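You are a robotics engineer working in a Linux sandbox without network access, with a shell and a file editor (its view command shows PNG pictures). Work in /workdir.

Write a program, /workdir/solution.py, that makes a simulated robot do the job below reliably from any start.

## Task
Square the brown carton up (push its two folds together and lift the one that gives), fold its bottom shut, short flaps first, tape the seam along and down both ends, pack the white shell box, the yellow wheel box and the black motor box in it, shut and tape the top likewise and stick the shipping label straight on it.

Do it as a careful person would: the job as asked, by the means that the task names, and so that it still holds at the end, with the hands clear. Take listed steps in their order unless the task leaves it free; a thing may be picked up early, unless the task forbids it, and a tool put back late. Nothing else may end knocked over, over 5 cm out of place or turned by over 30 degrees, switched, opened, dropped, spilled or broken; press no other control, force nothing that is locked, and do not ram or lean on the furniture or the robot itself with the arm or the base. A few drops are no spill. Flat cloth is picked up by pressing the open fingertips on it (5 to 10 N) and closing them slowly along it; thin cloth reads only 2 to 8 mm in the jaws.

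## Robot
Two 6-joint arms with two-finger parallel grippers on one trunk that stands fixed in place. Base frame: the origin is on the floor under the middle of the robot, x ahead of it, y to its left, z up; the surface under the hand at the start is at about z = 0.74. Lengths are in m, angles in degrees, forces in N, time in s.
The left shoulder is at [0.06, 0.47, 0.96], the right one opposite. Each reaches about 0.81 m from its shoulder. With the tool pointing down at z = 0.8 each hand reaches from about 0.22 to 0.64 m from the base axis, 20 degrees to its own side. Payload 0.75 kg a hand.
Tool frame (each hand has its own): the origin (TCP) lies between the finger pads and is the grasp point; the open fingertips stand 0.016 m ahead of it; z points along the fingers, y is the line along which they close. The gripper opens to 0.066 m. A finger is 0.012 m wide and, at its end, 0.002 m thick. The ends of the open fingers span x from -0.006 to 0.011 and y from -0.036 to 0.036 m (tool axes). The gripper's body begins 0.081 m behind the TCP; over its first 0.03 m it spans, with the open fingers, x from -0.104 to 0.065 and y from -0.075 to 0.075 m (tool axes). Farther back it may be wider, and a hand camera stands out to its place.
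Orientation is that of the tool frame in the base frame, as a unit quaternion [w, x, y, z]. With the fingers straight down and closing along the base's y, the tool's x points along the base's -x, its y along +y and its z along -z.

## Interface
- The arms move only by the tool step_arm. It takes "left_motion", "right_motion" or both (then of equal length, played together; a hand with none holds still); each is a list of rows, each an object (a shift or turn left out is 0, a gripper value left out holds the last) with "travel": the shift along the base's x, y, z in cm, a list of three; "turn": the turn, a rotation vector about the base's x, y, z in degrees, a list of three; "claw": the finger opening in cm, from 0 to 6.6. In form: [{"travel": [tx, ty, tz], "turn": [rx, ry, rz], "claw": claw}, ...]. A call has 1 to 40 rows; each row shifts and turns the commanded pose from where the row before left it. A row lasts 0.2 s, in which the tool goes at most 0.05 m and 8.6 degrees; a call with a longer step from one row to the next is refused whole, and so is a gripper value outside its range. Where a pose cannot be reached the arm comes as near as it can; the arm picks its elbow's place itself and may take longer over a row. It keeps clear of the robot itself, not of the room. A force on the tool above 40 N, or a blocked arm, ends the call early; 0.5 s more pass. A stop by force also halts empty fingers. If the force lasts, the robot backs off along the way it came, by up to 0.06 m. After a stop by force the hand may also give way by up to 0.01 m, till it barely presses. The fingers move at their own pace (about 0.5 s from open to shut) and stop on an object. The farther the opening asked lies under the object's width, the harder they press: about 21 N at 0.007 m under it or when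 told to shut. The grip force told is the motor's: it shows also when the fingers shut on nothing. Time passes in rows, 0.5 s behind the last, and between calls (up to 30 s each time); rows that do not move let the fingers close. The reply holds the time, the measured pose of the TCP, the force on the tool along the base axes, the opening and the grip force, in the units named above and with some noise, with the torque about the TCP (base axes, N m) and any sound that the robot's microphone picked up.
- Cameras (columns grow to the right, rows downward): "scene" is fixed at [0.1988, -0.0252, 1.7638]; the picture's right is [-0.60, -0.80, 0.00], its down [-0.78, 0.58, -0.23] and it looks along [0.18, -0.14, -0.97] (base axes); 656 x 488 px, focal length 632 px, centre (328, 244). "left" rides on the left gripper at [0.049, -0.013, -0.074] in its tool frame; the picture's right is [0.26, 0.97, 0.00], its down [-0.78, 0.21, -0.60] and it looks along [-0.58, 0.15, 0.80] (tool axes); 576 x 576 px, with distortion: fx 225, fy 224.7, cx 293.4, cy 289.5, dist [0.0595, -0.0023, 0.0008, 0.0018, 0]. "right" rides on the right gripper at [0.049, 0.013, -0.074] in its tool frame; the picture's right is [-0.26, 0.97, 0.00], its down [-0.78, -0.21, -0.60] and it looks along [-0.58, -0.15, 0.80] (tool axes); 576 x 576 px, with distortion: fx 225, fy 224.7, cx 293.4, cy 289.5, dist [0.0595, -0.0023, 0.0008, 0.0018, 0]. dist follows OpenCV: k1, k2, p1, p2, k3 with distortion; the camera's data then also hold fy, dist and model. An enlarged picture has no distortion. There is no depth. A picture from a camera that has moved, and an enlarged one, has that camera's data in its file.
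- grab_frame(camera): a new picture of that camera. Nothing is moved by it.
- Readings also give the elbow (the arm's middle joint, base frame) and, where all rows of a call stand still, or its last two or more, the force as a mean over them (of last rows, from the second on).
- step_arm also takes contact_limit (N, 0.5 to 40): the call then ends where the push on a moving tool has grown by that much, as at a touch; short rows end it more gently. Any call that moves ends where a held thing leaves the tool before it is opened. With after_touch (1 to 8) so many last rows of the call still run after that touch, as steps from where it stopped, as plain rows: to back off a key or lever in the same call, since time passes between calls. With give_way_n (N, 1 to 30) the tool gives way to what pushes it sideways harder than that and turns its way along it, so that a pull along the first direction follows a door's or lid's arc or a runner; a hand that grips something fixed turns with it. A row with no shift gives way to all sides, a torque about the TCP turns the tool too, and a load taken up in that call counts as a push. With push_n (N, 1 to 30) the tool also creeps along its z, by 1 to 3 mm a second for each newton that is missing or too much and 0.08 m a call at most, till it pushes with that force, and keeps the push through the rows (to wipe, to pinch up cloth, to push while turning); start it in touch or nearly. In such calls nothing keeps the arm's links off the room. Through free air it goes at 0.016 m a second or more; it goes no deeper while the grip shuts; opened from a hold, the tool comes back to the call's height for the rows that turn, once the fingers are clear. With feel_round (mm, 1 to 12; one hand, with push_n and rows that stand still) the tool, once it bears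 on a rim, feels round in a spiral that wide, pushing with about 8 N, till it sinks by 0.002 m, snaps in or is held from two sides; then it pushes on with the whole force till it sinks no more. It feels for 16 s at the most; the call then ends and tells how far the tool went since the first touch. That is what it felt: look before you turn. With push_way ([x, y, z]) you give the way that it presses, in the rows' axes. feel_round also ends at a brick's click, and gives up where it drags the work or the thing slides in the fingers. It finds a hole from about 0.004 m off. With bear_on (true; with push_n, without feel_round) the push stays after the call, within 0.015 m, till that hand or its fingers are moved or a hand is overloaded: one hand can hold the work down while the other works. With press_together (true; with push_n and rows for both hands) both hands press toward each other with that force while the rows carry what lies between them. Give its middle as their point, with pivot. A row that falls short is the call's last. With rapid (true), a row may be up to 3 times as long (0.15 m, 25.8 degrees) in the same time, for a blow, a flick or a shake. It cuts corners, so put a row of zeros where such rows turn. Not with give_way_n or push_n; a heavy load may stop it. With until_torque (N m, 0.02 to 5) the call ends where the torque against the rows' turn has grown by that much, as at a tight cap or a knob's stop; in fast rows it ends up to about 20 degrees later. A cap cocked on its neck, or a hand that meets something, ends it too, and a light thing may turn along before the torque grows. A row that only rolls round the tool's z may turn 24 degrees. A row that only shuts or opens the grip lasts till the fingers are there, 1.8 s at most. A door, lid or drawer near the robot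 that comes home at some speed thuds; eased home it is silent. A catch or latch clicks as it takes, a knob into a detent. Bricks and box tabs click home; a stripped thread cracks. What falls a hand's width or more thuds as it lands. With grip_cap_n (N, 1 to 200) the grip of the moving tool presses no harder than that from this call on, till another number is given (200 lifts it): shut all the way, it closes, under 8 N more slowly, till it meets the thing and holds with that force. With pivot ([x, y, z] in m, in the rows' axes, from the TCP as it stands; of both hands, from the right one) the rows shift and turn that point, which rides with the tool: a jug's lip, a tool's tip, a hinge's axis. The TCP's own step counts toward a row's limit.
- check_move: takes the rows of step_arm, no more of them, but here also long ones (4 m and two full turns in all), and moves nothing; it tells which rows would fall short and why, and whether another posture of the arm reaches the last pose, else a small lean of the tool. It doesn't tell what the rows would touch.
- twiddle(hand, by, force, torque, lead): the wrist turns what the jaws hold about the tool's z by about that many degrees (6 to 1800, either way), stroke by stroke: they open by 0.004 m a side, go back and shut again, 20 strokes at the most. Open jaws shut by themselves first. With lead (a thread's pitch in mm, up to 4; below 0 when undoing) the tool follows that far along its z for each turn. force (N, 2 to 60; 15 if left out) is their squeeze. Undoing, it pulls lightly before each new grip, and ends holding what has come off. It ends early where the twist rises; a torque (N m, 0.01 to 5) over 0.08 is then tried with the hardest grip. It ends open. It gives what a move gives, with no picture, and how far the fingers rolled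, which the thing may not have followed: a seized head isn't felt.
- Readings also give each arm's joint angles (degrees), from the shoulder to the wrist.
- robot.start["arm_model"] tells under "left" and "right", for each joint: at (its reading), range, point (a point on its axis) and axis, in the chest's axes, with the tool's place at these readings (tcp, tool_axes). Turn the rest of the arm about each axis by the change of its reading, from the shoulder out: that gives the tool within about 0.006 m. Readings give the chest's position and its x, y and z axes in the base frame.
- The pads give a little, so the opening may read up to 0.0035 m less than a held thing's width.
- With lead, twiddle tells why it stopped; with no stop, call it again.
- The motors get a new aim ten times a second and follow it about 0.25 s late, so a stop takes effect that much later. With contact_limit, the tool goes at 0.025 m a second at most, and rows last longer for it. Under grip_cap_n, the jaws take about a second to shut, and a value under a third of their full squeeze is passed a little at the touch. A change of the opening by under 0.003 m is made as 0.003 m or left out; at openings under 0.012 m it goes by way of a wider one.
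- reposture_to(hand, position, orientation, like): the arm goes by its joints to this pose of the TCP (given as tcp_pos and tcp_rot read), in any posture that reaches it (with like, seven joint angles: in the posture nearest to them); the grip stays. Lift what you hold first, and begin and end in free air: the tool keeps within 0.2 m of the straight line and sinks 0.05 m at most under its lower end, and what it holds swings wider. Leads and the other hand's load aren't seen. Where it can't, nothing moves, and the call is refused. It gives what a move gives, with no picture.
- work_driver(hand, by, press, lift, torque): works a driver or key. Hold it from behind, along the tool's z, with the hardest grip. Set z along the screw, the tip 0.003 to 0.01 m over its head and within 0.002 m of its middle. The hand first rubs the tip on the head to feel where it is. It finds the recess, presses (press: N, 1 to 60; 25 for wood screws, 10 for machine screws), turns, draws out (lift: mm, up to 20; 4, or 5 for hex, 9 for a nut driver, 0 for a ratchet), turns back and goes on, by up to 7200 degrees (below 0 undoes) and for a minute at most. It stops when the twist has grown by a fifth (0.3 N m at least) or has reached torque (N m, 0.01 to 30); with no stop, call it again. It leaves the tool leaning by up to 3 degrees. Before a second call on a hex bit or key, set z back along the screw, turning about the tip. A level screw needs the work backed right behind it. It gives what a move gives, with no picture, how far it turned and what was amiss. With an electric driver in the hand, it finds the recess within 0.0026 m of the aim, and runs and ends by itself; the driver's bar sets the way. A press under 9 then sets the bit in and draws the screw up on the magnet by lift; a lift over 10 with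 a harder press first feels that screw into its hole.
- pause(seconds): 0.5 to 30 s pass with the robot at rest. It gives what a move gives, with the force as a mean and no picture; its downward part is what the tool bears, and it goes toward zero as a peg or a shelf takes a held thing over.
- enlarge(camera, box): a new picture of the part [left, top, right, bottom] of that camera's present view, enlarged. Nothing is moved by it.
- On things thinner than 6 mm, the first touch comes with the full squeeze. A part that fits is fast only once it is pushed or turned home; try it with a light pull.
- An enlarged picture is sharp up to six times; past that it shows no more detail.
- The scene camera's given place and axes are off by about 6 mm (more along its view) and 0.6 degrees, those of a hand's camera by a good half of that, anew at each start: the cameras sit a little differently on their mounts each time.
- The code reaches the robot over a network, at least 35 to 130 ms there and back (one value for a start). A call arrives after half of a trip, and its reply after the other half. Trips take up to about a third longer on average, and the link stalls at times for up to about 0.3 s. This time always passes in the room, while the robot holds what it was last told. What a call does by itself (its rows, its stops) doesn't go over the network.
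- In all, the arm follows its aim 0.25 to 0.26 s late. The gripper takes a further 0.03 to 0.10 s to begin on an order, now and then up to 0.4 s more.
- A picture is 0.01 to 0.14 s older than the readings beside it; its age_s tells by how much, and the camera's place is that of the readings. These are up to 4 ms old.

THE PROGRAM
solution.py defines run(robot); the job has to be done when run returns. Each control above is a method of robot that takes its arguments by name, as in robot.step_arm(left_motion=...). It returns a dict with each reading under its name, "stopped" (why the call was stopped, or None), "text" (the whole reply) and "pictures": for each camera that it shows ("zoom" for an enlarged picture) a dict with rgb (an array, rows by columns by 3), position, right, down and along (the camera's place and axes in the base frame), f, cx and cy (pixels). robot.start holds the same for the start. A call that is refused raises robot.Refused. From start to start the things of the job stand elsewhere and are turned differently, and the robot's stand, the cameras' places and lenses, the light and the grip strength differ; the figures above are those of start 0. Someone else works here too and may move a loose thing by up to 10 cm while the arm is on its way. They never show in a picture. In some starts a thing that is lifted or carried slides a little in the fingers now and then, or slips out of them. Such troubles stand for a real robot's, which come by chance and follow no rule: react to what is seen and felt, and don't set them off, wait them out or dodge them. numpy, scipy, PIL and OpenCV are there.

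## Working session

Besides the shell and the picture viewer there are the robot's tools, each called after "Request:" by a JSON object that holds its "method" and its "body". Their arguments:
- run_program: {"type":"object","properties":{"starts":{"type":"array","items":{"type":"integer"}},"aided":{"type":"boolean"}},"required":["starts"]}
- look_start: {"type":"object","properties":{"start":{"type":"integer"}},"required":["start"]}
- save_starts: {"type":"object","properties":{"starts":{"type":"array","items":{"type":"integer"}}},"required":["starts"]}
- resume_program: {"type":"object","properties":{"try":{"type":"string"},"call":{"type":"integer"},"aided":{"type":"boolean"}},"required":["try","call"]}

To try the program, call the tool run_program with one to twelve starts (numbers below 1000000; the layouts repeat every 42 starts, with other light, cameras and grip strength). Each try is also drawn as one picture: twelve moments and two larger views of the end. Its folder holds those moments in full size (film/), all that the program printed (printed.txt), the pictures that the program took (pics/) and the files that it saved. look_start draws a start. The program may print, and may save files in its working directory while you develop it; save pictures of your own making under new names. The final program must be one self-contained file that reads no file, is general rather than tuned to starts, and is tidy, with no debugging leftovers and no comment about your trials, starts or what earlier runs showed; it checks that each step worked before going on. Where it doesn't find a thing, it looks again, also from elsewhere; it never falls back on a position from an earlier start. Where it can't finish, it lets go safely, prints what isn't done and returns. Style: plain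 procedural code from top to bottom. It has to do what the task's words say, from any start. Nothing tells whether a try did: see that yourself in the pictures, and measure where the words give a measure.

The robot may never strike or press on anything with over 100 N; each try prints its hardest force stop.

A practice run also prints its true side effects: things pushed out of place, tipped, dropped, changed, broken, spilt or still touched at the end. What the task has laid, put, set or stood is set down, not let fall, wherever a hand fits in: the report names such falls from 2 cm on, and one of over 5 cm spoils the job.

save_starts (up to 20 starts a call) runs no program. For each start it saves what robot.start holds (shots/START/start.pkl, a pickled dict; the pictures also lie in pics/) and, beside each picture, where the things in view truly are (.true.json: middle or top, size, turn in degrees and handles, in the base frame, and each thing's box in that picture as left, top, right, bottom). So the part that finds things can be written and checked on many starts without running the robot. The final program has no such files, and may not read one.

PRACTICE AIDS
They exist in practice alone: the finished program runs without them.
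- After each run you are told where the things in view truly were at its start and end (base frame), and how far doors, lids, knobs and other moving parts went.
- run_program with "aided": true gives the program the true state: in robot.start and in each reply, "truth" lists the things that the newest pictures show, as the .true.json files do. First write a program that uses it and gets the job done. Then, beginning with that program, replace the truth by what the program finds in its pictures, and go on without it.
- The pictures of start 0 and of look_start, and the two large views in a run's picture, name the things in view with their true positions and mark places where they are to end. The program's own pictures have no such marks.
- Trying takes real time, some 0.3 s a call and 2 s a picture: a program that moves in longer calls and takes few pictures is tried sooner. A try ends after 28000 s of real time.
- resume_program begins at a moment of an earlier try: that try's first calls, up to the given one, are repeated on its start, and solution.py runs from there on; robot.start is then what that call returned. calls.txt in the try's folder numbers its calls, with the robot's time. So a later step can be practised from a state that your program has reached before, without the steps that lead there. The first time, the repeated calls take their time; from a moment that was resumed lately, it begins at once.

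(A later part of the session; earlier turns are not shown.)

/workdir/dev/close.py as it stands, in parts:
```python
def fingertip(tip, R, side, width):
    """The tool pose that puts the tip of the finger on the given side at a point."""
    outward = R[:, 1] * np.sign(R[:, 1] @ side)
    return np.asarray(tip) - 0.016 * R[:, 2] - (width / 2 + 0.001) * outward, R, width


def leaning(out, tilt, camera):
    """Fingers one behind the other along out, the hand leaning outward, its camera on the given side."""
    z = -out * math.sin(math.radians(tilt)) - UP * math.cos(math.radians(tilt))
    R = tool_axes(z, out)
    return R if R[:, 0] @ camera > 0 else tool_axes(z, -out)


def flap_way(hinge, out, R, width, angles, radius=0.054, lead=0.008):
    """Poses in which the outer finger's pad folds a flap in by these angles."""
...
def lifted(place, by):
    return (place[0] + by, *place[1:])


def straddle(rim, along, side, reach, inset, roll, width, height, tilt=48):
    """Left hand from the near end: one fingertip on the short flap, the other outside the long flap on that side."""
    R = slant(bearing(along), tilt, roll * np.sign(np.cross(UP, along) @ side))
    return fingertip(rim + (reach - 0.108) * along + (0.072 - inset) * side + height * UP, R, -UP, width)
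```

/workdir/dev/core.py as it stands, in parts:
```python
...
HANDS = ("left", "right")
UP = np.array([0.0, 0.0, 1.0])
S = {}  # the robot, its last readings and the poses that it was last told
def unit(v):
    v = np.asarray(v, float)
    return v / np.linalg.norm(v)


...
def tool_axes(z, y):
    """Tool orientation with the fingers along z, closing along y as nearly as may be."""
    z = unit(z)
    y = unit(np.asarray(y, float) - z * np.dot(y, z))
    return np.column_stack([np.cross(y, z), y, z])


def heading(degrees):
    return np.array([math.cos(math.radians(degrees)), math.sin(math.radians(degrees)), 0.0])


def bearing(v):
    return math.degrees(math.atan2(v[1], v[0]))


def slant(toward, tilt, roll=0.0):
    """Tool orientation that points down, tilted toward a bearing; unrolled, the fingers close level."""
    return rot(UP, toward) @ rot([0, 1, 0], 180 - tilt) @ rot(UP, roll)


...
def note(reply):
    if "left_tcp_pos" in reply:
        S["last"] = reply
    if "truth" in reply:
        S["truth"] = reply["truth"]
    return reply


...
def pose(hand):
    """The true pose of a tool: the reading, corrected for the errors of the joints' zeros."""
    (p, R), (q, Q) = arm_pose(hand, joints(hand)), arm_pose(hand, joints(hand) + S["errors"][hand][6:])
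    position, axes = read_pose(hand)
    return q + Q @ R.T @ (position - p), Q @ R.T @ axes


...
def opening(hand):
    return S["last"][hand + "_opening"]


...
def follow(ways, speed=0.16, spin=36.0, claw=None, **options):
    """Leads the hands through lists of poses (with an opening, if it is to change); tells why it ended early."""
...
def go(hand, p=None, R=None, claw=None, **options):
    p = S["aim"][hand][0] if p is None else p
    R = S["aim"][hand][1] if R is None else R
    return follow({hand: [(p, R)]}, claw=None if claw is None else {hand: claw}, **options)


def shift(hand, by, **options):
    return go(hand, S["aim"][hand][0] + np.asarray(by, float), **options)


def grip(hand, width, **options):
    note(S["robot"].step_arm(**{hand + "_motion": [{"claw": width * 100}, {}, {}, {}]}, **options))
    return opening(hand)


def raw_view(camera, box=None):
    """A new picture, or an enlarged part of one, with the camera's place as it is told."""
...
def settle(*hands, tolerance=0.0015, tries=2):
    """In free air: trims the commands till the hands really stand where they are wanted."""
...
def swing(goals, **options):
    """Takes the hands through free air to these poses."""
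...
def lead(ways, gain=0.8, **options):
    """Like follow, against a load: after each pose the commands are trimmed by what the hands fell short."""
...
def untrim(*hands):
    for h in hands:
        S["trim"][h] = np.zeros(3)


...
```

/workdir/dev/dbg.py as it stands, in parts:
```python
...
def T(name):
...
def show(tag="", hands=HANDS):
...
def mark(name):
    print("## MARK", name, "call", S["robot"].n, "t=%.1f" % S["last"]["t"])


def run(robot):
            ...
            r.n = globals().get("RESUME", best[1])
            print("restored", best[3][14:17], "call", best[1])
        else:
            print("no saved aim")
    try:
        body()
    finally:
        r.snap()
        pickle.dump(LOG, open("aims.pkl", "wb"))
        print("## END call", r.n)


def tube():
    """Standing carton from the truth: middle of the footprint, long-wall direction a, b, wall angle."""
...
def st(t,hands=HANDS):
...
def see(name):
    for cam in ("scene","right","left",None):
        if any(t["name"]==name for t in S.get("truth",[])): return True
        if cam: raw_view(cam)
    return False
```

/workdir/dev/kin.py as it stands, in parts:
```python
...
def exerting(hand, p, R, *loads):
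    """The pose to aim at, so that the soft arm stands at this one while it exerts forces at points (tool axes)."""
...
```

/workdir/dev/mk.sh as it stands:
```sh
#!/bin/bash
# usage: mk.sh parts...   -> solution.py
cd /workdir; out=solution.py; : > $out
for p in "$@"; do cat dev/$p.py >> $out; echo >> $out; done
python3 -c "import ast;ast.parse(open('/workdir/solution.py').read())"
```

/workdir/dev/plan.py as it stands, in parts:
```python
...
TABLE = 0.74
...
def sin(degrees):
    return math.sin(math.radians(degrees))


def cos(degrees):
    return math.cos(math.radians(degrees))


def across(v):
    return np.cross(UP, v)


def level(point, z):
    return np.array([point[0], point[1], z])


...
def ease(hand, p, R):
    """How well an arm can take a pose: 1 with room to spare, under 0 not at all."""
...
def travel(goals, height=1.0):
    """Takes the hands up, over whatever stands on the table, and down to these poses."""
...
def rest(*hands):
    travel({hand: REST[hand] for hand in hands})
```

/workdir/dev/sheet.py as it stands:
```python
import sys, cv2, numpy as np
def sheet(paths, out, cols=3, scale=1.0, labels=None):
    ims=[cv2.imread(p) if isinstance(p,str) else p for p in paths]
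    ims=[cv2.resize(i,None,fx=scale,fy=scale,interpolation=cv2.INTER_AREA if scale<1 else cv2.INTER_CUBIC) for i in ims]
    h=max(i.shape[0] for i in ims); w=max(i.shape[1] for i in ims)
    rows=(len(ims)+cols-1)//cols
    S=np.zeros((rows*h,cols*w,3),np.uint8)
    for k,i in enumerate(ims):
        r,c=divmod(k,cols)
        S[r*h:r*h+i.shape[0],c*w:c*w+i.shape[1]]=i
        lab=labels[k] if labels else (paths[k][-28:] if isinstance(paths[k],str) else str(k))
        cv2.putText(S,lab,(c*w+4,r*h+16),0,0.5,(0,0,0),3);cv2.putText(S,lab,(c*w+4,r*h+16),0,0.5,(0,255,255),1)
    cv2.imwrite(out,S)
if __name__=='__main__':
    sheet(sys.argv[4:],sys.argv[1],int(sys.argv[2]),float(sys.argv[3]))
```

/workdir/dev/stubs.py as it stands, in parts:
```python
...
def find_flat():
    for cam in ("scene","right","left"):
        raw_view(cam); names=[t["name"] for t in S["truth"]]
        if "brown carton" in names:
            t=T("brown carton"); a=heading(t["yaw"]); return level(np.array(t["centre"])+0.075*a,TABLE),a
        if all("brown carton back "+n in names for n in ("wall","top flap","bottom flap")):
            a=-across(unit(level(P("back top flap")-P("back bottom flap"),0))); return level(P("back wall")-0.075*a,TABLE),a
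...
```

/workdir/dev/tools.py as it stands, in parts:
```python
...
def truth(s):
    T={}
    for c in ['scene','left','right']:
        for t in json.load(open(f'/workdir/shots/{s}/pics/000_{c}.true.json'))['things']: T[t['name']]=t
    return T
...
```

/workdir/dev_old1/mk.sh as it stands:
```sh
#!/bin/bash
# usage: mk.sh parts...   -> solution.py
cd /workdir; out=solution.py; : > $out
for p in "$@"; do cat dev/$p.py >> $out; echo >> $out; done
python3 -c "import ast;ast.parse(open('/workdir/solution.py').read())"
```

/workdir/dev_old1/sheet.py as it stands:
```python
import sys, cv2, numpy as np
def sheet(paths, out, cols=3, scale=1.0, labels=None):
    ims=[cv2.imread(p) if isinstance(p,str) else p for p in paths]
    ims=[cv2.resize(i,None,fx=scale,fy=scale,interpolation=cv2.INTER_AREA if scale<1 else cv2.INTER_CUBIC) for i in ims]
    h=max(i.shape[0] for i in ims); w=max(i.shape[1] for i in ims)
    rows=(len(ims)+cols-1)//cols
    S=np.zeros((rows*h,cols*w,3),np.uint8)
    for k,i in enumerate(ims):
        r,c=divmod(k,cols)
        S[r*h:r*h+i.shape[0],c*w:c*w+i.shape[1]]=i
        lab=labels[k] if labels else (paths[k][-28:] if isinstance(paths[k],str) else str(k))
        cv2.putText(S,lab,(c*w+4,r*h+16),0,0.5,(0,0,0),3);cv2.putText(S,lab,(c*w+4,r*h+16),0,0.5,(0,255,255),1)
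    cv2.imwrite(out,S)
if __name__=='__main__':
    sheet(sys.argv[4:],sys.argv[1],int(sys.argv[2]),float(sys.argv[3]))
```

```bash
cd /workdir; cat > dev/flat.py <<'EOF'


TIP = np.array([0.0, 0.0, 0.016])
NOTCH = 0.02  # the opening in which the right fold is caught
SEAM = -42  # the seam's bearing at which both hands get at the carton best


def tip_of(hand, aside=0.0):
    p, R = pose(hand)
    return p + R @ (TIP + [0, aside, 0])


def pushing(hand, tip, R, push, aside=0.0):
    """The pose to aim at, so that a fingertip stands at a point and exerts a force there."""
    point = TIP + [0, aside, 0]
    return exerting(hand, tip - R @ point, R, (np.asarray(push, float), point))


def drag_flat(middle, along, goal, press=7):
    R = slant(45, 12)
    start, end = [level(point - 0.02 * along, TABLE + 0.012) for point in (middle, goal)]
    travel({"right": (start + 0.02 * UP - R @ TIP, R, 0.0)})
    follow({"right": [pushing("right", start, R, -press * UP),
                      pushing("right", end, R, -press * UP + 0.4 * press * unit(end - start))]}, speed=0.08)
    go("right", *pushing("right", end + 0.03 * UP, R, [0, 0, 0]))


def square_up(fold, along, angle):
    """Pushes the two folds together and lifts the right one over, so far that the carton springs back square."""
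    back = across(along)
    fold = level(fold - 0.01 * back, TABLE + 0.002)
    hinge, radius = fold + 0.219 * along, 0.149
    camera = {"left": max((back, -back), key=lambda side: ease("left", fold, leaning(-along, 38, side))),
              "right": max((-back, back), key=lambda side: ease("right", hinge, leaning(along, 38, side)))}
    outer = np.sign(leaning(along, 38, camera["right"])[:, 1] @ along) * NOTCH / 2

    def stop(out, push, tilt=38, up=0.0):
        return pushing("left", fold - out * along + up * UP, leaning(-along, tilt, camera["left"]), push)

    def catch(tip, push, tilt=38):
        return pushing("right", tip, leaning(along, tilt, camera["right"]), push, outer)

    def arc(angle, inward, downward, tilt=38, out=0.0):
        return catch(hinge + (radius + out) * (cos(angle) * along + sin(angle) * UP), -inward * along - downward * UP, tilt)

    def squeeze(stages):
        return follow({"left": [stop(0.003, inward * along - 6 * UP, np.interp(angle, [30, 75], [38, 45]))
                                for angle, inward, *_ in stages], "right": [arc(*stage) for stage in stages]}, speed=0.08)

    beside = hinge + 0.168 * along
    travel({"left": (*stop(0.015, 0 * UP, up=0.02), 0.0), "right": (*catch(beside + 0.02 * UP, 0 * UP), NOTCH)})
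    follow({"left": [stop(0.015, -7 * UP)], "right": [catch(beside, -7 * UP)]}, speed=0.06)
    fold[2], hinge[2] = tip_of("left")[2], tip_of("right", outer)[2] + 0.001
    untrim(*HANDS)
    follow({"left": [stop(0.005, -4 * UP)], "right": [arc(angle, 0, 0, out=0.016)]})
    settle("right", tolerance=0.0007, tries=3)
    stages = [(2, 3, 0), (3, 8, 0), (5, 14, 0), (8, 20, 0), (13, 20, 1), (20, 14, 2), (30, 9, 3), (45, 6, 4), (60, 5, 5)]
    if squeeze([(angle, 3, 0)] + [stage for stage in stages if stage[0] > angle] + [(max(angle, 78), 5, 8)]):
        return
    for _ in range(3):
        sunk = radius - math.hypot(*(tip_of("right", outer) - hinge) @ np.array([along, UP]).T)
        radius -= sunk
        if sunk < 0.004:
            break
        squeeze([(max(angle, 78), 5, 8)])
    if squeeze([(91, 4, 16, 34)]):
        return
    follow({"left": [stop(0.03, 0 * UP, up=0.01), stop(0.16, 0 * UP, up=0.08)]})
    follow({"right": [arc(100, 3, 16, 30), arc(112, 2, 13, 26), arc(124, 1, 10, 22), arc(136, 0, 8, 18)]}, speed=0.08)
    pause(HOLD)
    follow({"right": [arc(angle, 0, 0, 20) for angle in (125, 110, 95, 85)] + [arc(85, 0, 0, 20, 0.04)]}, speed=0.1)


def stand_up(fold, along, angle, goal):
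    """Takes the lying carton by its upper bottom flap and stands it on its head; tells whether it held on."""
    back = across(along)
    edge = level(fold, TABLE + 0.0035) + 0.11 * along + 0.147 * (cos(angle) * along + sin(angle) * UP) - 0.1265 * back

    def pitched(pitch, forward=back):
        return tool_axes(forward * cos(pitch) - UP * sin(pitch), -forward * sin(pitch) - UP * cos(pitch))

    travel({"right": (edge - 0.04 * back + 0.03 * UP, pitched(30), 0.06)})
    reach("right", edge - 0.03 * back + 0.004 * UP, pitched(22))
    pinch = edge + 0.016 * back - 0.002 * UP
    go("right", pinch, speed=0.08)
    if grip("right", 0.0) < 0.0012:
        grip("right", 0.05)
        shift("right", 0.03 * UP - 0.05 * back)
        return False
    side = across(heading(SEAM))
    end = level(goal + 0.072 * side, TABLE + 0.237)
    over = level(pinch + 0.1 * back, 1.05)
    untrim("right")
    way = [(pinch + (over - pinch) * [share ** 2, share ** 2, share], pitched(22 + 60 * share)) for share in (0.25, 0.5, 0.75, 1)]
    follow({"right": way + [(end + 0.03 * UP, pitched(90, side))]}, speed=0.12)
    settle("right")
    go("right", end - 0.003 * UP, speed=0.05)
    held = opening("right") > 0.0012
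    grip("right", 0.03)
    shift("right", 0.06 * UP)
    return held
EOF
cat >> dev/core.py <<'EOF'


def pause(seconds):
    note(S["robot"].pause(seconds=seconds))
EOF
cat >> dev/close.py <<'EOF'


def crease_short_flaps(rim, seam):
    """Folds both short flaps in at once, so that their pushes cancel; they spring back halfway."""
    out = {"left": -seam, "right": seam}
    R = {hand: leaning(out[hand], tilt, -across(out[hand])) for hand, tilt in (("left", 28), ("right", 22))}

    def way(hand, *angles):
        return flap_way(rim + 0.108 * out[hand] + 0.01 * across(out[hand]), out[hand], R[hand], 0.04, angles)

    travel({hand: lifted(way(hand, -8)[0], 0.03 * UP) for hand in HANDS}, rim[2] + 0.13)
    follow({hand: way(hand, -8, 0, 15, 30, 45, 60, 75, 90, 100) for hand in HANDS}, speed=0.08)
    settle(*HANDS)
    untrim(*HANDS)
    follow({hand: [lifted(place, 0.004 * UP) for place in way(hand, 80, 60, 45)]
            + [lifted(way(hand, 45)[0], 0.05 * UP + 0.02 * out[hand])] for hand in HANDS})


def straddling(hand, rim, seam, angle, gap, inset, roll, width=0.066):
    """One fingertip on this hand's short flap, at that flap's angle; the other outside a long flap."""
    inward = seam if hand == "left" else -seam
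    reach, height = 0.034 * sin(angle) - gap * cos(angle), 0.034 * cos(angle) + gap * sin(angle) + 0.002
    tip = rim + (reach - 0.108) * inward + (0.072 - inset) * across(inward) + height * UP
    return fingertip(tip, slant(bearing(inward), 50, roll), -UP, width)


def catch_short_flaps(rim, seam):
    """Holds the short flaps down and rolls the hands, so that their other fingers bring the long flaps in over them."""
    def ways(*stages):
        return {hand: [straddling(hand, rim, seam, *stage) for stage in stages] for hand in HANDS}

    swing({hand: lifted(way[0], 0.03 * UP) for hand, way in ways((50, 0.06, 0.035, 15)).items()})
    follow(ways((50, 0.03, 0.035, 15), (50, 0.008, 0.047, 15), (65, 0, 0.048, 18)), speed=0.1)
    lead(ways((80, 0, 0.048, 22), (90, 0, 0.048, 30), (90, 0, 0.048, 38)), speed=0.08)
    rolls = ((48, 0.066), (58, 0.066), (68, 0.066), (77, 0.064), (85, 0.058), (86, 0.054))
    return lead(ways(*[(90, 0, 0.048, *roll) for roll in rolls]), speed=0.05, spin=25)


def draw_out(hand, rim, seam):
    inward = seam if hand == "left" else -seam
    place = straddling(hand, rim, seam, 90, 0.005, 0.05, 68)
    untrim(hand)
    if hand == "right":
        S["trim"]["left"] = S["trim"]["left"] * [0.2, 0.2, 1] - 0.004 * UP
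        follow({"right": [place], "left": [S["aim"]["left"]]})
    away = fingertip(rim - 0.128 * inward + 0.022 * across(inward) + 0.1 * UP, slant(bearing(inward), 25, 68), -UP, 0.066)
    follow({hand: [place, lifted(place, 0.03 * UP - 0.055 * inward), away]}, speed=0.1)


def fold_long_flap(hand, rim, seam):
    """Folds the long flap on this hand's side down, and goes on pressing it."""
    out = across(seam) if hand == "left" else -across(seam)
    R, shifted, width, sink = {"left": (slant(bearing(seam) - 50, 42), -0.03, 0.066, 0.04),
                               "right": (slant(bearing(seam) + 130, 38), 0.0, 0.004, 0.015)}[hand]

    def at(angle, gap=0.0):
        tip = (rim + shifted * seam + 0.072 * out + 0.003 * UP + 0.052 * (UP * cos(angle) - out * sin(angle))
               + (gap + 0.002) * (out * cos(angle) + UP * sin(angle)))
        return fingertip(tip, R, out, width)

    swing({hand: lifted(at(20, 0.025), 0.05 * UP)})
    follow({hand: [at(20, 0.02), at(20, 0.005)]})
    stopped = lead({hand: [at(angle) for angle in (30, 45, 60, 75, 90)]}, speed=0.06, gain=0.6)
    S["trim"][hand] = -sink * UP
    return stopped or follow({hand: [at(90)]})
EOF
python3 - <<'EOF'
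s=open('/workdir/dev/close.py').read()
i=s.index("def straddle("); j=s.index("def crease_short_flaps")
open('/workdir/dev/close.py','w').write(s[:i]+s[j:])
EOF
cat >> dev/stubs.py <<'EOF'
def parts():
    got={}
    for cam in ("scene","right","left"):
        raw_view(cam)
        for t in S["truth"]:
            if t["name"].startswith("brown carton"): got[t["name"][13:]]=T(t["name"])
        if "back wall" in got and ("left wall" in got or "right wall" in got) or "" in got and cam!="x": break
    return got
def find_lying():
    g=parts(); th=180-g["back wall"]["now"]
    a=-across(unit(level(np.array(g["back top flap"]["centre"])-g["back bottom flap"]["centre"],0)))
    return level(g["back wall"]["centre"]-(0.11+0.147*cos(th))*a-0.002*a,TABLE),a,th
def find_carton(z):
    """rim middle and seam from the flaps' hinges"""
    for cams in (("scene",),("right","left")):
        H={}
        for cam in cams:
            raw_view(cam)
            for t in S["truth"]:
                w=t["name"].split()
                if t["name"].endswith("flap") and abs(t["pivot"][2]-z)<0.03: H[w[2]]=T(t["name"])
        if len(H)>=2 or H and cams!=("scene",): break
    ms=[];Xs=[]
    for k,t in H.items():
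        ax=unit(level(t["axis"],0)); X=ax if k in ("front","back") else across(ax); X=X*np.sign(X@heading(SEAM)); Xs.append((k,X))
    X=unit(sum(x for k,x in Xs if k in ("front","back"))) if any(k in ("front","back") for k,x in Xs) else Xs[0][1]
    for k,t in H.items():
        ax=unit(level(t["axis"],0)); n=across(ax); n=n*np.sign(n@S["outs"][k](X))
        c=np.array(t["centre"]); pv=np.array(t["pivot"]); ms.append(pv+ax*((c-pv)@ax)-n*(0.0718 if k in ("front","back") else 0.1082))
    m=np.mean(ms,0)
    print("   carton %.3f %.3f z=%.3f brg %.1f"%(m[0],m[1],m[2],bearing(X))," ".join("%s=%.0f"%(k[0],t["now"]) for k,t in sorted(H.items())),"th",[t["now"] for t in S["truth"] if t["name"].endswith("left wall") or t["name"].endswith("right wall")],"spread %.4f"%np.ptp(ms,axis=0).max())
    return level(m,z),X
OUTS_DOWN={"front":lambda X:-across(X),"back":lambda X:across(X),"left":lambda X:-X,"right":lambda X:X}
OUTS_UP={"front":lambda X:across(X),"back":lambda X:-across(X),"left":lambda X:-X,"right":lambda X:X}
class _O(dict):
    pass
EOF
sed -i 's/S\["outs"\]\[k\](X)/(OUTS_DOWN if z>0.88 else OUTS_UP)[k](X)/' dev/stubs.py
cat > dev/x.py <<'EOF'
RESUME=80
HOLD=15
def body():
    m,a=find_flat(); square_up(m-0.186*a,a,2); rest(*HANDS)
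    f,a,th=find_lying(); print("lying",f,bearing(a),th); mark("lying")
    print(stand_up(f,a,th,np.array([0.395,-0.11,0])),opening("right")); mark("standing")
    go("right",[0.35,-0.35,1.1]); rim,X=find_carton(0.917)
    crease_short_flaps(rim,X); rim,X=find_carton(0.917); mark("creased")
    print(catch_short_flaps(rim,X)); find_carton(0.917); mark("caught")
    for h in ("right","left"):
        draw_out(h,rim,X); rim,X=find_carton(0.917); print(fold_long_flap(h,rim,X)); find_carton(0.917)
    untrim("right"); shift("right",0.07*UP-0.04*across(X)); find_carton(0.917); mark("shut")
EOF
bash dev/mk.sh core kin plan close cal boxes flat dbg stubs x
```

```text
(no output)
```

Request:
{"method": "resume_program", "body": {"try": "063_start2", "call": 80, "aided": true}}

```text
start 2: the program ran to its end; ended at 297 s after 80 calls; force stops 1, the hardest at 46 N; side effects: sold shell is still touched; sold wheels is still touched; sold motor is still touched; picture: runs/069_start2/film.png
truly, at the start (base frame, m): brown carton middle [0.361, -0.221, 0.742], turned -95.0 degrees; white shell box middle [0.459, -0.053, 0.774], turned -176.0 degrees; brown carton inside top [0.317, -0.217, 0.818], turned -95.0 degrees; yellow wheel box middle [0.319, -0.005, 0.755], turned -122.0 degrees; black motor box middle [0.43, 0.104, 0.758], turned 174.0 degrees; shipping label middle [0.535, 0.117, 0.815], turned -91.0 degrees; brown carton back top flap middle [0.435, -0.379, 0.751], turned to 0.0 degrees (shut 90.0, open 0.0); brown carton back wall middle [0.347, -0.37, 0.751], turned to 178.0 degrees (shut 90.0, open 0.0); brown carton back bottom flap middle [0.259, -0.362, 0.751], turned to 0.0 degrees (shut 90.0, open 0.0); brown carton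 front top flap middle [0.45, -0.23, 0.742], turned to 0.0 degrees (shut 90.0, open 0.0); brown carton left top flap middle [0.449, -0.194, 0.748], turned to 0.0 degrees (shut 90.0, open 0.0); red tape gun middle [0.439, -0.599, 0.769], turned 7.0 degrees; brown carton left wall middle [0.365, -0.186, 0.748], turned to 2.0 degrees (shut 90.0, open 0.0); brown carton left bottom flap middle [0.28, -0.178, 0.748], turned to 0.0 degrees (shut 90.0, open 0.0); label feeder middle [0.573, 0.116, 0.777], turned -91.0 degrees; brown carton front bottom flap middle [0.273, -0.213, 0.742], turned to 0.0 degrees (shut 90.0, open 0.0)
truly, at the end (base frame, m): brown carton middle [0.423, -0.192, 0.866], turned 34.0 degrees; brown carton inside top [0.38, -0.128, 0.911], turned 34.0 degrees; yellow wheel box middle [0.106, 0.173, 0.848], turned 1.0 degrees; black motor box middle [-0.03, 0.162, 0.851], turned -3.0 degrees; shipping label middle [0.535, 0.117, 0.815], turned -91.0 degrees; brown carton front bottom flap middle [0.423, -0.192, 0.955], turned to 0.1 degrees (shut 90.0, open 0.0); brown carton left bottom flap middle [0.33, -0.176, 0.951], turned to 1.5 degrees (shut 90.0, open 0.0); brown carton left wall middle [0.329, -0.176, 0.866], turned to 55.5 degrees (shut 90.0, open 0.0); brown carton left top flap middle [0.329, -0.176, 0.782], turned to -0.0 degrees (shut 90.0, open 0.0); brown carton back bottom flap middle [0.418, -0.032, 0.954], turned to -12.7 degrees (shut 90.0, open 0.0); brown carton back wall middle [0.423, -0.039, 0.866], turned to 124.5 degrees (shut 90.0, open 0.0); brown carton front top flap middle [0.422, -0.191, 0.778], turned to 1.1 degrees (shut 90.0, open 0.0); brown carton back top flap middle [0.422, -0.038, 0.778], turned to -0.5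 degrees (shut 90.0, open 0.0); brown carton right bottom flap middle [0.503, -0.054, 0.949], turned to 20.5 degrees (shut 90.0, open 0.0); brown carton right wall middle [0.516, -0.054, 0.866], turned to 55.5 degrees (shut 90.0, open 0.0); brown carton right top flap middle [0.516, -0.054, 0.782], turned to -0.5 degrees (shut 90.0, open 0.0)
truly, parts that move: brown carton back top flap turns from 90 (shut) to 0 (open) degrees: 0 at the start, -1.8 to 1.6 on the way, -0.5 at the end; brown carton back wall turns from 90 (shut) to 0 (open) degrees: 178 at the start, 45 to 178 on the way, 124.5 at the end; brown carton back bottom flap turns from 90 (shut) to 0 (open) degrees: 0 at the start, -32.2 to 4.6 on the way, -12.7 at the end; brown carton front top flap turns from 90 (shut) to 0 (open) degrees: 0 at the start, -2.8 to 1.9 on the way, 1.1 at the end; brown carton left top flap turns from 90 (shut) to 0 (open) degrees: 0 at the start, 0 to 0 on the way, -0 at the end; brown carton left wall turns from 90 (shut) to 0 (open) degrees: 2 at the start, 2 to 135 on the way, 55.5 at the end; brown carton left bottom flap turns from 90 (shut) to 0 (open) degrees: 0 at the start, -4.3 to 16.1 on the way, 1.5 at the end; brown carton front bottom flap turns from 90 (shut) to 0 (open) degrees: 0 at the start, -4.4 to 10 on the way, 0.1 at the end
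restored 066 call 83
lying [ 0.375 -0.017  0.74 ] -94.522454146402 90.0
## MARK lying call 98 t=207.9
  !! call 105 right hand out of reach, approached as far as the arm can: row 20 (row 20: the arm is stretched; short by 0.015 m and 6.0 degrees)
  !! call 108 right hand out of reach, approached as far as the arm can: row 1 (row 1: the arm is stretched; short by 0.012 m and 2.0 degrees)
True 0.0304
## MARK standing call 108 t=227.6
   carton 0.416 -0.100 z=0.915 brg -47.8 b=-8 f=1 l=-0 r=0 th [78.3, 78.3] spread 0.0396
   carton 0.446 -0.141 z=0.915 brg -45.0 b=-8 f=-0 l=3 r=16 th [87.3, 87.3] spread 0.0128
## MARK creased call 118 t=245.2
  !! call 125 stopped in row 2 (right hand): the force on the tool passed its limit at 46 N (the readings are from after the stop); the commanded pose is now the measured one
None
   carton 0.404 -0.145 z=0.916 brg -14.5 b=-12 f=1 l=-1 r=15 th [32.0, 32.0] spread 0.1493
## MARK caught call 132 t=263.3
   carton 0.384 -0.154 z=0.922 brg -18.1 b=-12 f=1 l=-1 r=20 th [52.3, 52.3] spread 0.1076
None
   carton 0.394 -0.130 z=0.918 brg -8.0 b=-11 f=2 l=-1 r=13 th [27.6, 27.6] spread 0.1703
  !! call 147 left hand out of reach, approached as far as the arm can: row 15 (row 15: the arm is stretched; short by 0.008 m and 5.0 degrees)
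   carton 0.364 -0.100 z=0.915 brg 28.1 b=-11 f=1 l=0 r=20 th [55.4, 55.5] spread 0.1285
None
   carton 0.387 -0.109 z=0.915 brg 34.0 b=-13 f=-0 l=2 r=16 th [31.0] spread 0.2120
   carton 0.418 -0.115 z=0.915 brg 33.5 b=-13 f=0 l=2 r=20 th [55.5, 55.5] spread 0.1240
## MARK shut call 160 t=296.4
## END call 160
```

```bash
cd /workdir; ls runs/069_start2/film; sed -n 99,119p runs/069_start2/calls.txt | tr '\n' ';'; ls runs/069_start2/pics | grep png | tail -n 24 | tr '\n' ' '
```

```text
00_163s.png
01_164s.png
02_173s.png
03_201s.png
04_223s.png
05_231s.png
06_245s.png
07_259s.png
08_267s.png
09_283s.png
10_295s.png
11_297s.png
99 212.7 s step_arm;100 213.6 s step_arm;101 214.4 s step_arm;102 215.4 s step_arm;103 216.7 s step_arm;104 218.5 s step_arm;105 223.4 s step_arm;106 225.0 s step_arm;107 226.7 s step_arm;108 227.6 s step_arm;109 230.6 s step_arm;110 230.7 s grab_frame;111 236.7 s step_arm;112 237.8 s step_arm;113 238.6 s step_arm;114 241.7 s step_arm;115 242.5 s step_arm;116 243.4 s step_arm;117 245.2 s step_arm;118 245.4 s grab_frame;119 249.4 s step_arm;104_scene.png 105_scene.png 125_scene.png 138_scene.png 147_scene.png 162_scene.png 165_scene.png 176_scene.png 178_scene.png 188_scene.png 190_scene.png 
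```

View /workdir/runs/069_start2/film.png

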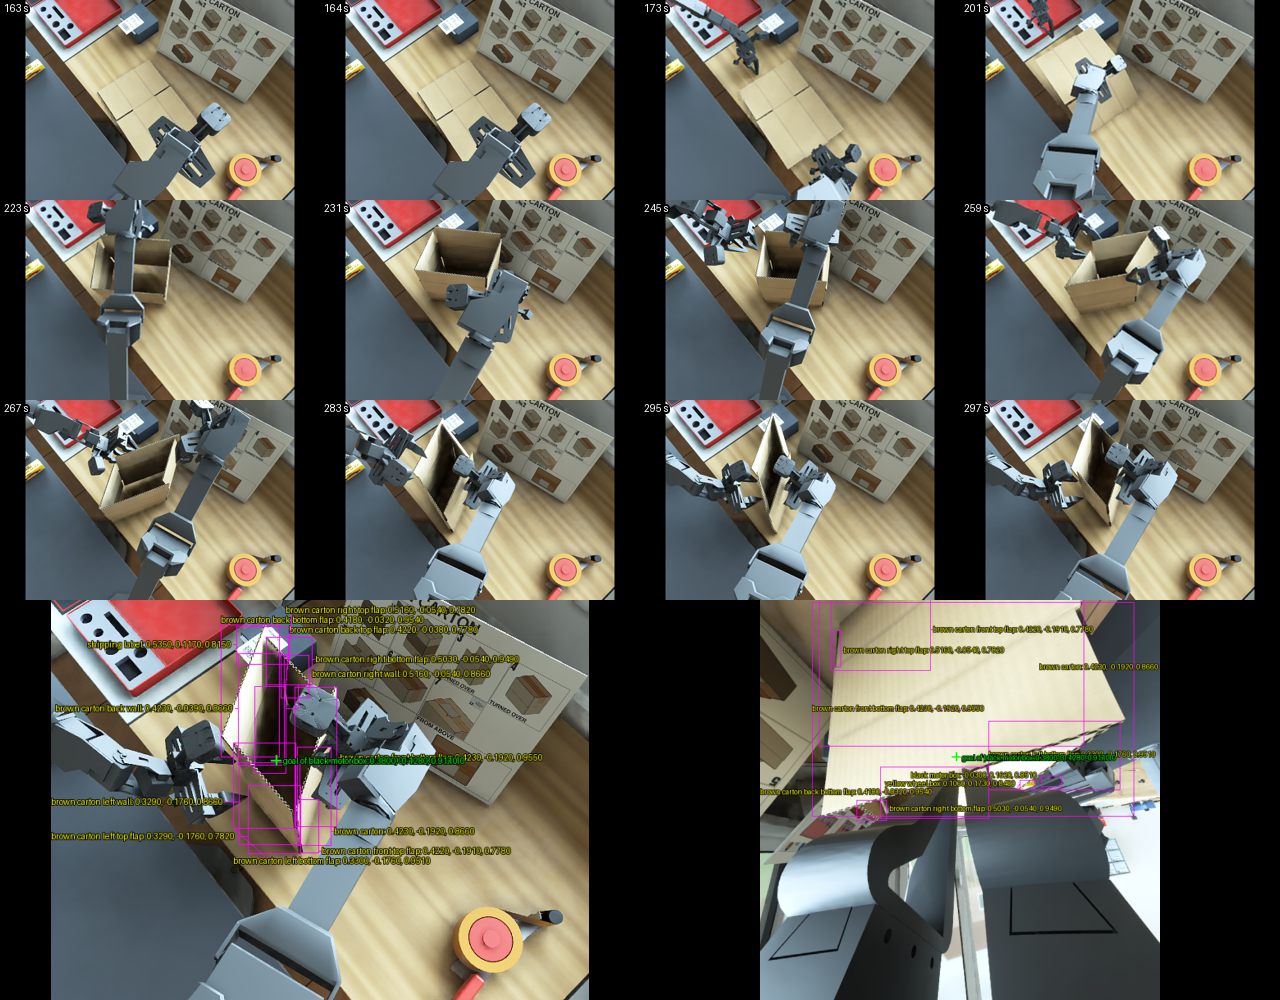

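```bash
cd /workdir; python3 - <<'EOF'
s=open('dev/flat.py').read()
i=s.index("    side = across(heading(SEAM))"); j=s.index('    settle("right")\n    go("right", end - 0.003')
s=s[:i]+'''    inward = -across(heading(SEAM))
    end, over = level(goal + 0.072 * inward, TABLE + 0.237), np.array([0.4, goal[1] - 0.03, 1.06])
    untrim("right")
    way = [(pinch + (over - pinch) * [share ** 2, share ** 2, share], pitched(22 + 64 * share)) for share in (0.25, 0.5, 0.75, 1)]
    follow({"right": way + [(level(end, 1.06), pitched(88, inward)), (end + 0.02 * UP, pitched(91, inward))]}, speed=0.12)
'''+s[j:]
s=s.replace("pause(HOLD)","pause(15)")
open('dev/flat.py','w').write(s)
s=open('dev/stubs.py').read()
s=s.replace("n=n*np.sign(n@(OUTS_DOWN if z>0.88 else OUTS_UP)[k](X))","n=n*np.sign(n@(np.array(t['centre'])-level(S.get('guess',np.array([0.395,-0.11,0])),z)))")
s=s.replace("    return level(m,z),X\n","    S['guess']=m; return level(m,z),X\n")
s=s[:s.index("OUTS_DOWN=")]
open('dev/stubs.py','w').write(s)
EOF
cat > dev/x.py <<'EOF'
RESUME=98
def body():
    f,a,th=find_lying(); print("lying",f,bearing(a),th)
    print(stand_up(f,a,th,np.array([0.395,-0.11,0])),opening("right")); mark("standing")
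    go("right",[0.35,-0.35,1.1]); rim,X=find_carton(0.917); print(tube())
    seam=X
    out = {"left": -seam, "right": seam}
    R = {hand: leaning(out[hand], tilt, -across(out[hand])) for hand, tilt in (("left", 28), ("right", 22))}
    def way(hand, *angles):
        return flap_way(rim + 0.108 * out[hand] + 0.01 * across(out[hand]), out[hand], R[hand], 0.04, angles)
    travel({hand: lifted(way(hand, -8)[0], 0.03 * UP) for hand in HANDS}, rim[2] + 0.13); show("above"); find_carton(0.917); mark("above")
    for an in ((-8,),(0,15),(30,45),(60,75,90,100)):
        follow({hand: way(hand, *an) for hand in HANDS}, speed=0.08); st(str(an[-1])); find_carton(0.917)
EOF
bash dev/mk.sh core kin plan close cal boxes flat dbg stubs x
```

```text
(no output)
```

Request:
{"method": "resume_program", "body": {"try": "069_start2", "call": 98, "aided": true}}

```text
start 2: the program ran to its end; ended at 243 s after 24 calls; force stops 0; side effects: sold shell is still touched; sold wheels is still touched; sold motor is still touched; parcel left bottom is still touched; parcel right bottom is still touched; picture: runs/070_start2/film.png
truly, at the start (base frame, m): brown carton middle [0.361, -0.221, 0.742], turned -95.0 degrees; white shell box middle [0.459, -0.053, 0.774], turned -176.0 degrees; brown carton inside top [0.317, -0.217, 0.818], turned -95.0 degrees; yellow wheel box middle [0.319, -0.005, 0.755], turned -122.0 degrees; black motor box middle [0.43, 0.104, 0.758], turned 174.0 degrees; shipping label middle [0.535, 0.117, 0.815], turned -91.0 degrees; brown carton back top flap middle [0.435, -0.379, 0.751], turned to 0.0 degrees (shut 90.0, open 0.0); brown carton back wall middle [0.347, -0.37, 0.751], turned to 178.0 degrees (shut 90.0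, open 0.0); brown carton back bottom flap middle [0.259, -0.362, 0.751], turned to 0.0 degrees (shut 90.0, open 0.0); brown carton front top flap middle [0.45, -0.23, 0.742], turned to 0.0 degrees (shut 90.0, open 0.0); brown carton left top flap middle [0.449, -0.194, 0.748], turned to 0.0 degrees (shut 90.0, open 0.0); red tape gun middle [0.439, -0.599, 0.769], turned 7.0 degrees; brown carton left wall middle [0.365, -0.186, 0.748], turned to 2.0 degrees (shut 90.0, open 0.0); brown carton left bottom flap middle [0.28, -0.178, 0.748], turned to 0.0 degrees (shut 90.0, open 0.0); label feeder middle [0.573, 0.116, 0.777], turned -91.0 degrees; brown carton front bottom flap middle [0.273, -0.213, 0.742], turned to 0.0 degrees (shut 90.0, open 0.0)
truly, at the end (base frame, m): brown carton middle [0.488, -0.081, 0.866], turned 139.0 degrees; white shell box middle [0.064, 0.262, 0.867], turned 1.0 degrees; brown carton inside top [0.438, -0.139, 0.911], turned 139.0 degrees; yellow wheel box middle [0.106, 0.173, 0.848], turned 1.0 degrees; shipping label middle [0.535, 0.117, 0.815], turned -91.0 degrees; brown carton right bottom flap middle [0.354, -0.066, 0.951], turned to 1.8 degrees (shut 90.0, open 0.0); brown carton right wall middle [0.353, -0.065, 0.866], turned to 89.2 degrees (shut 90.0, open 0.0); brown carton front bottom flap middle [0.488, -0.081, 0.955], turned to 1.3 degrees (shut 90.0, open 0.0); brown carton back bottom flap middle [0.383, -0.2, 0.955], turned to -8.8 degrees (shut 90.0, open 0.0); brown carton left bottom flap middle [0.504, -0.196, 0.943], turned to 37.6 degrees (shut 90.0, open 0.0); brown carton back wall middle [0.386, -0.196, 0.866], turned to 90.8 degrees (shut 90.0, open 0.0); brown carton left wall middle [0.522, -0.212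, 0.866], turned to 89.2 degrees (shut 90.0, open 0.0); brown carton right top flap middle [0.353, -0.065, 0.782], turned to 0.0 degrees (shut 90.0, open 0.0); brown carton front top flap middle [0.488, -0.081, 0.778], turned to 1.2 degrees (shut 90.0, open 0.0); brown carton back top flap middle [0.386, -0.196, 0.778], turned to -0.4 degrees (shut 90.0, open 0.0); brown carton left top flap middle [0.522, -0.212, 0.782], turned to -0.0 degrees (shut 90.0, open 0.0)
truly, parts that move: brown carton back top flap turns from 90 (shut) to 0 (open) degrees: 0 at the start, -1.7 to 0 on the way, -0.4 at the end; brown carton back wall turns from 90 (shut) to 0 (open) degrees: 178 at the start, 45 to 178 on the way, 90.8 at the end; brown carton back bottom flap turns from 90 (shut) to 0 (open) degrees: 0 at the start, -8.8 to 5.4 on the way, -8.8 at the end; brown carton front top flap turns from 90 (shut) to 0 (open) degrees: 0 at the start, 0 to 3.6 on the way, 1.2 at the end; brown carton left top flap turns from 90 (shut) to 0 (open) degrees: 0 at the start, 0 to 0 on the way, -0 at the end; brown carton left wall turns from 90 (shut) to 0 (open) degrees: 2 at the start, 2 to 135 on the way, 89.2 at the end; brown carton left bottom flap turns from 90 (shut) to 0 (open) degrees: 0 at the start, 0 to 37.6 on the way, 37.6 at the end; brown carton front bottom flap turns from 90 (shut) to 0 (open) degrees: 0 at the start, 0 to 1.3 on the way, 1.3 at the end
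restored 069 call 98
lying [ 0.375 -0.017  0.74 ] -94.522454146402 90.0
True 0.0304
## MARK standing call 108 t=229.1
   carton 0.394 -0.103 z=0.915 brg -42.2 b=-9 f=1 l=-0 r=0 th [88.9] spread 0.0093
(array([ 0.396, -0.1  ,  0.   ]), array([-0.743,  0.669,  0.   ]), array([-0.669, -0.743,  0.   ]), 88.9)
above          t=237.4 | l p=[ 0.309 -0.039  1.022] e=[ 1  0 -2] r=[-0.1 -0.1  0. ] F=[-0.6  2.8 -3.5] o=0.0401 | r p=[ 0.478 -0.165  1.021] e=[ 0  0 -1] r=[-0.2 -0.4  0.2] F=[9.9 5.4 2.8] o=0.0405 
   carton 0.394 -0.103 z=0.915 brg -42.2 b=-9 f=1 l=-0 r=0 th [88.9, 88.9] spread 0.0093
## MARK above call 114 t=237.4
-8        l e=[ 0 -2 -1] F=[ 1 -1  3] r e=[-1  1 19] F=[ 8  3 16] | c=0.446,-0.046,0.866 y=138 t=90 lw=89 lb=2 rb=0 fb=1 bb=-9
   carton 0.394 -0.102 z=0.915 brg -42.2 b=-9 f=1 l=2 r=0 th [88.9, 88.9] spread 0.0083
15        l e=[-3 -1  1] F=[-6 11  0] r e=[ 0  1 15] F=[ 9  4 12] | c=0.446,-0.047,0.867 y=138 t=90 lw=88 lb=23 rb=11 fb=1 bb=-9
   carton 0.394 -0.104 z=0.916 brg -41.3 b=-9 f=1 l=23 r=12 th [88.5, 88.5] spread 0.0098
45        l e=[-1 -1  1] F=[-4 10 -3] r e=[ 2  0 -1] F=[8 6 2] | c=0.477,-0.075,0.866 y=139 t=90 lw=89 lb=26 rb=4 fb=1 bb=-9
   carton 0.426 -0.132 z=0.915 brg -41.3 b=-9 f=1 l=26 r=4 th [89.3, 89.3] spread 0.0073
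100       l e=[ 1 -2  2] F=[ 2 -4  2] r e=[2 0 4] F=[0 1 5] | c=0.483,-0.081,0.866 y=139 t=90 lw=89 lb=38 rb=2 fb=1 bb=-9
   carton 0.432 -0.139 z=0.915 brg -40.5 b=-9 f=1 l=38 r=2 th [89.2, 89.2] spread 0.0084
## END call 122
```

```bash
cd /workdir; cat > dev/t.py <<'EOF'
from tools import *
for s in list(range(0,14))+[20,31,44]:
    T=truth(s); g=lambda n:T.get("brown carton"+n)
    o=[]
    for n in (""," left wall"," back wall"," back bottom flap"," left bottom flap"):
        o.append(str(g(n)["size"]) if g(n) and "size" in g(n) else "-")
    l,b=g(" left wall"),g(" back wall")
    print(s," ".join(o), "%.4f"%np.linalg.norm(np.array(l["centre"])-b["centre"]) if l and b else "", [T[k]["size"] for k in ("white shell box","yellow wheel box","black motor box") if k in T])
print(truth(2)["brown carton left bottom flap"])
EOF
cd dev; python3 t.py; grep -h "middle" ../runs/044*/*.txt | head -3
```

```text
0 [0.22, 0.101, 0.004] - - - - 0.1856 [[0.16, 0.05, 0.068], [0.112, 0.032, 0.03], [0.058, 0.042, 0.036]]
1 [0.22, 0.101, 0.004] - - - - 0.1850 [[0.16, 0.05, 0.068], [0.112, 0.032, 0.03], [0.058, 0.042, 0.036]]
2 [0.22, 0.101, 0.004] - - - - 0.1849 [[0.16, 0.05, 0.068], [0.112, 0.032, 0.03], [0.058, 0.042, 0.036]]
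3 [0.22, 0.101, 0.004] - - - - 0.1846 [[0.16, 0.05, 0.068], [0.112, 0.032, 0.03], [0.058, 0.042, 0.036]]
4 [0.22, 0.101, 0.004] - - - - 0.1850 [[0.16, 0.05, 0.068], [0.112, 0.032, 0.03], [0.058, 0.042, 0.036]]
5 [0.22, 0.101, 0.004] - - - - 0.1860 [[0.16, 0.05, 0.068], [0.112, 0.032, 0.03], [0.058, 0.042, 0.036]]
6 [0.22, 0.101, 0.004] - - - - 0.1850 [[0.16, 0.05, 0.068], [0.112, 0.032, 0.03], [0.058, 0.042, 0.036]]
7 [0.22, 0.101, 0.004] - - - - 0.1854 [[0.16, 0.05, 0.068], [0.112, 0.032, 0.03], [0.058, 0.042, 0.036]]
8 [0.22, 0.101, 0.004] - - - - 0.1846 [[0.16, 0.05, 0.068], [0.112, 0.032, 0.03], [0.058, 0.042, 0.036]]
9 [0.22, 0.101, 0.004] - - - - 0.1857 [[0.16, 0.05, 0.068], [0.112, 0.032, 0.03], [0.058, 0.042, 0.036]]
10 [0.22, 0.101, 0.004] - - - - 0.1851 [[0.16, 0.05, 0.068], [0.112, 0.032, 0.03], [0.058, 0.042, 0.036]]
11 [0.22, 0.101, 0.004] - - - - 0.1850 [[0.16, 0.05, 0.068], [0.112, 0.032, 0.03], [0.058, 0.042, 0.036]]
12 [0.22, 0.101, 0.004] - - - - 0.1848 [[0.16, 0.05, 0.068], [0.112, 0.032, 0.03], [0.058, 0.042, 0.036]]
13 [0.22, 0.101, 0.004] - - - - 0.1854 [[0.16, 0.05, 0.068], [0.112, 0.032, 0.03], [0.058, 0.042, 0.036]]
20 [0.22, 0.101, 0.004] - - - - 0.1850 [[0.16, 0.05, 0.068], [0.112, 0.032, 0.03], [0.058, 0.042, 0.036]]
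31 [0.22, 0.101, 0.004] - - - - 0.1854 [[0.16, 0.05, 0.068], [0.112, 0.032, 0.03], [0.058, 0.042, 0.036]]
44 [0.22, 0.101, 0.004] - - - - 0.1849 [[0.16, 0.05, 0.068], [0.112, 0.032, 0.03], [0.058, 0.042, 0.036]]
{'name': 'brown carton left bottom flap', 'centre': [0.28, -0.178, 0.748], 'handles': [[0.248, -0.199, 0.749]], 'moves': 'turns', 'axis': [-0.1, -0.99, 0.03], 'pivot': [0.318, -0.182, 0.748], 'now': 0.0, 'shut_open': [90.0, 0.0]}
```

```bash
cd /workdir; ls runs/044_start31 runs/070_start2; ls runs/070_start2/pics | tail -4
```

```text
runs/044_start31:
aims.pkl
calls.txt
film
film.png
pics
printed.txt
solution.py
texts.txt

runs/070_start2:
aims.pkl
calls.txt
film
film.png
pics
printed.txt
solution.py
texts.txt
149_scene.json
149_scene.png
151_scene.json
151_scene.png
```

```bash
cd /workdir; cat >> dev/dbg.py <<'EOF'

VIEWS=[]
_raw_view=raw_view
def raw_view(camera,box=None):
    v=_raw_view(camera,box)
    pic=dict(v["pic"]); pic["rgb"]=cv2.imencode(".png",pic["rgb"])[1]
    VIEWS.append(dict(call=S["robot"].n,tag=S.get("tag"),view={**v,"pic":pic},truth=copy.deepcopy(S.get("truth")),errors=S["errors"],last={k:x for k,x in S["last"].items() if k not in ("pictures","truth","text")}))
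    return v
EOF
sed -i 's|        pickle.dump(LOG, open("aims.pkl", "wb"))|        pickle.dump(LOG, open("aims.pkl", "wb")); pickle.dump(VIEWS, open("views.pkl", "wb"))|' dev/dbg.py
cat > dev/x.py <<'EOF'
RESUME=110
def body():
    m,X,Y,th=tube() if see("brown carton") else None
    c=T("brown carton"); m=level(c["centre"]+0.0768*Y,0); L=np.column_stack([X,Y,UP]); seen=set()
    for goals in ({"right":(np.array([0.3,-0.3,1.05]),slant(50,30)),"left":(np.array([0.28,0.1,1.05]),slant(-50,30))},{"right":(np.array([0.42,-0.35,0.95]),slant(95,50)),"left":(np.array([0.4,0.15,0.95]),slant(-90,50))}):
        swing(goals)
        for cam in ("scene","left","right"):
            raw_view(cam)
            for t in S["truth"]:
                if "carton" in t["name"] and t["name"] not in seen:
                    seen.add(t["name"]); t=T(t["name"])
                    print(t["name"][13:],((t["centre"]-m)@L*1000).round(1),((t["pivot"]-m)@L*1000).round(1) if "pivot" in t else "",t.get("now"),t.get("size",""))
EOF
bash dev/mk.sh core kin plan close cal boxes flat dbg stubs x
```

```text
(no output)
```

Request:
{"method": "resume_program", "body": {"try": "070_start2", "call": 110, "aided": true}}

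```text
start 2: the program crashed; ended at 236 s after 3 calls; force stops 0; side effects: sold shell is still touched; sold wheels is still touched; sold motor is still touched; picture: runs/071_start2/film.png
truly, at the start (base frame, m): brown carton middle [0.361, -0.221, 0.742], turned -95.0 degrees; white shell box middle [0.459, -0.053, 0.774], turned -176.0 degrees; brown carton inside top [0.317, -0.217, 0.818], turned -95.0 degrees; yellow wheel box middle [0.319, -0.005, 0.755], turned -122.0 degrees; black motor box middle [0.43, 0.104, 0.758], turned 174.0 degrees; shipping label middle [0.535, 0.117, 0.815], turned -91.0 degrees; brown carton back top flap middle [0.435, -0.379, 0.751], turned to 0.0 degrees (shut 90.0, open 0.0); brown carton back wall middle [0.347, -0.37, 0.751], turned to 178.0 degrees (shut 90.0, open 0.0); brown carton back bottom flap middle [0.259, -0.362, 0.751], turned to 0.0 degrees (shut 90.0, open 0.0); brown carton front top flap middle [0.45, -0.23, 0.742], turned to 0.0 degrees (shut 90.0, open 0.0); brown carton left top flap middle [0.449, -0.194, 0.748], turned to 0.0 degrees (shut 90.0, open 0.0); red tape gun middle [0.439, -0.599, 0.769], turned 7.0 degrees; brown carton left wall middle [0.365, -0.186, 0.748], turned to 2.0 degrees (shut 90.0, open 0.0); brown carton left bottom flap middle [0.28, -0.178, 0.748], turned to 0.0 degrees (shut 90.0, open 0.0); label feeder middle [0.573, 0.116, 0.777], turned -91.0 degrees; brown carton front bottom flap middle [0.273, -0.213, 0.742], turned to 0.0 degrees (shut 90.0, open 0.0)
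truly, at the end (base frame, m): brown carton middle [0.451, -0.046, 0.866], turned 138.0 degrees; white shell box middle [0.064, 0.262, 0.867], turned 1.0 degrees; brown carton inside top [0.4, -0.103, 0.911], turned 138.0 degrees; yellow wheel box middle [0.106, 0.173, 0.848], turned 1.0 degrees; shipping label middle [0.535, 0.117, 0.815], turned -91.0 degrees; brown carton right bottom flap middle [0.316, -0.028, 0.951], turned to 0.0 degrees (shut 90.0, open 0.0); brown carton back bottom flap middle [0.342, -0.163, 0.955], turned to -8.8 degrees (shut 90.0, open 0.0); brown carton right wall middle [0.316, -0.028, 0.866], turned to 88.9 degrees (shut 90.0, open 0.0); brown carton back wall middle [0.346, -0.159, 0.866], turned to 91.1 degrees (shut 90.0, open 0.0); brown carton left bottom flap middle [0.482, -0.177, 0.951], turned to -0.0 degrees (shut 90.0, open 0.0); brown carton front bottom flap middle [0.451, -0.047, 0.955], turned to 1.3 degrees (shut 90.0, open 0.0); brown carton left wall middle [0.482, -0.177, 0.866], turned to 88.9 degrees (shut 90.0, open 0.0); brown carton right top flap middle [0.316, -0.028, 0.782], turned to 0.0 degrees (shut 90.0, open 0.0); brown carton back top flap middle [0.346, -0.159, 0.778], turned to -0.7 degrees (shut 90.0, open 0.0); brown carton left top flap middle [0.482, -0.177, 0.782], turned to -0.0 degrees (shut 90.0, open 0.0); brown carton front top flap middle [0.45, -0.047, 0.778], turned to 1.8 degrees (shut 90.0, open 0.0)
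truly, parts that move: brown carton back top flap turns from 90 (shut) to 0 (open) degrees: 0 at the start, -1.7 to 0 on the way, -0.7 at the end; brown carton back wall turns from 90 (shut) to 0 (open) degrees: 178 at the start, 89.2 to 178 on the way, 91.1 at the end; brown carton back bottom flap turns from 90 (shut) to 0 (open) degrees: 0 at the start, -8.8 to 5.4 on the way, -8.8 at the end; brown carton front top flap turns from 90 (shut) to 0 (open) degrees: 0 at the start, 0 to 3.6 on the way, 1.8 at the end; brown carton left top flap turns from 90 (shut) to 0 (open) degrees: 0 at the start, 0 to 0 on the way, -0 at the end; brown carton left wall turns from 90 (shut) to 0 (open) degrees: 2 at the start, 2 to 90.8 on the way, 88.9 at the end; brown carton left bottom flap turns from 90 (shut) to 0 (open) degrees: 0 at the start, 0 to 0 on the way, -0 at the end; brown carton front bottom flap turns from 90 (shut) to 0 (open) degrees: 0 at the start, 0 to 1.3 on the way, 1.3 at the end
restored 070 call 110
 [  0.  -76.8 866. ]  None [0.22, 0.101, 0.004]
## END call 113
Traceback (most recent call last):
  File "solution.py", line 1007, in run
    body()
    ~~~~^^
  File "solution.py", line 1139, in body
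    print(t["name"][13:],((t["centre"]-m)@L*1000).round(1),((t["pivot"]-m)@L*1000).round(1) if "pivot" in t else "",t.get("now"),t.get("size",""))
                           ~^^^^^^^^^^
KeyError: 'centre'
```

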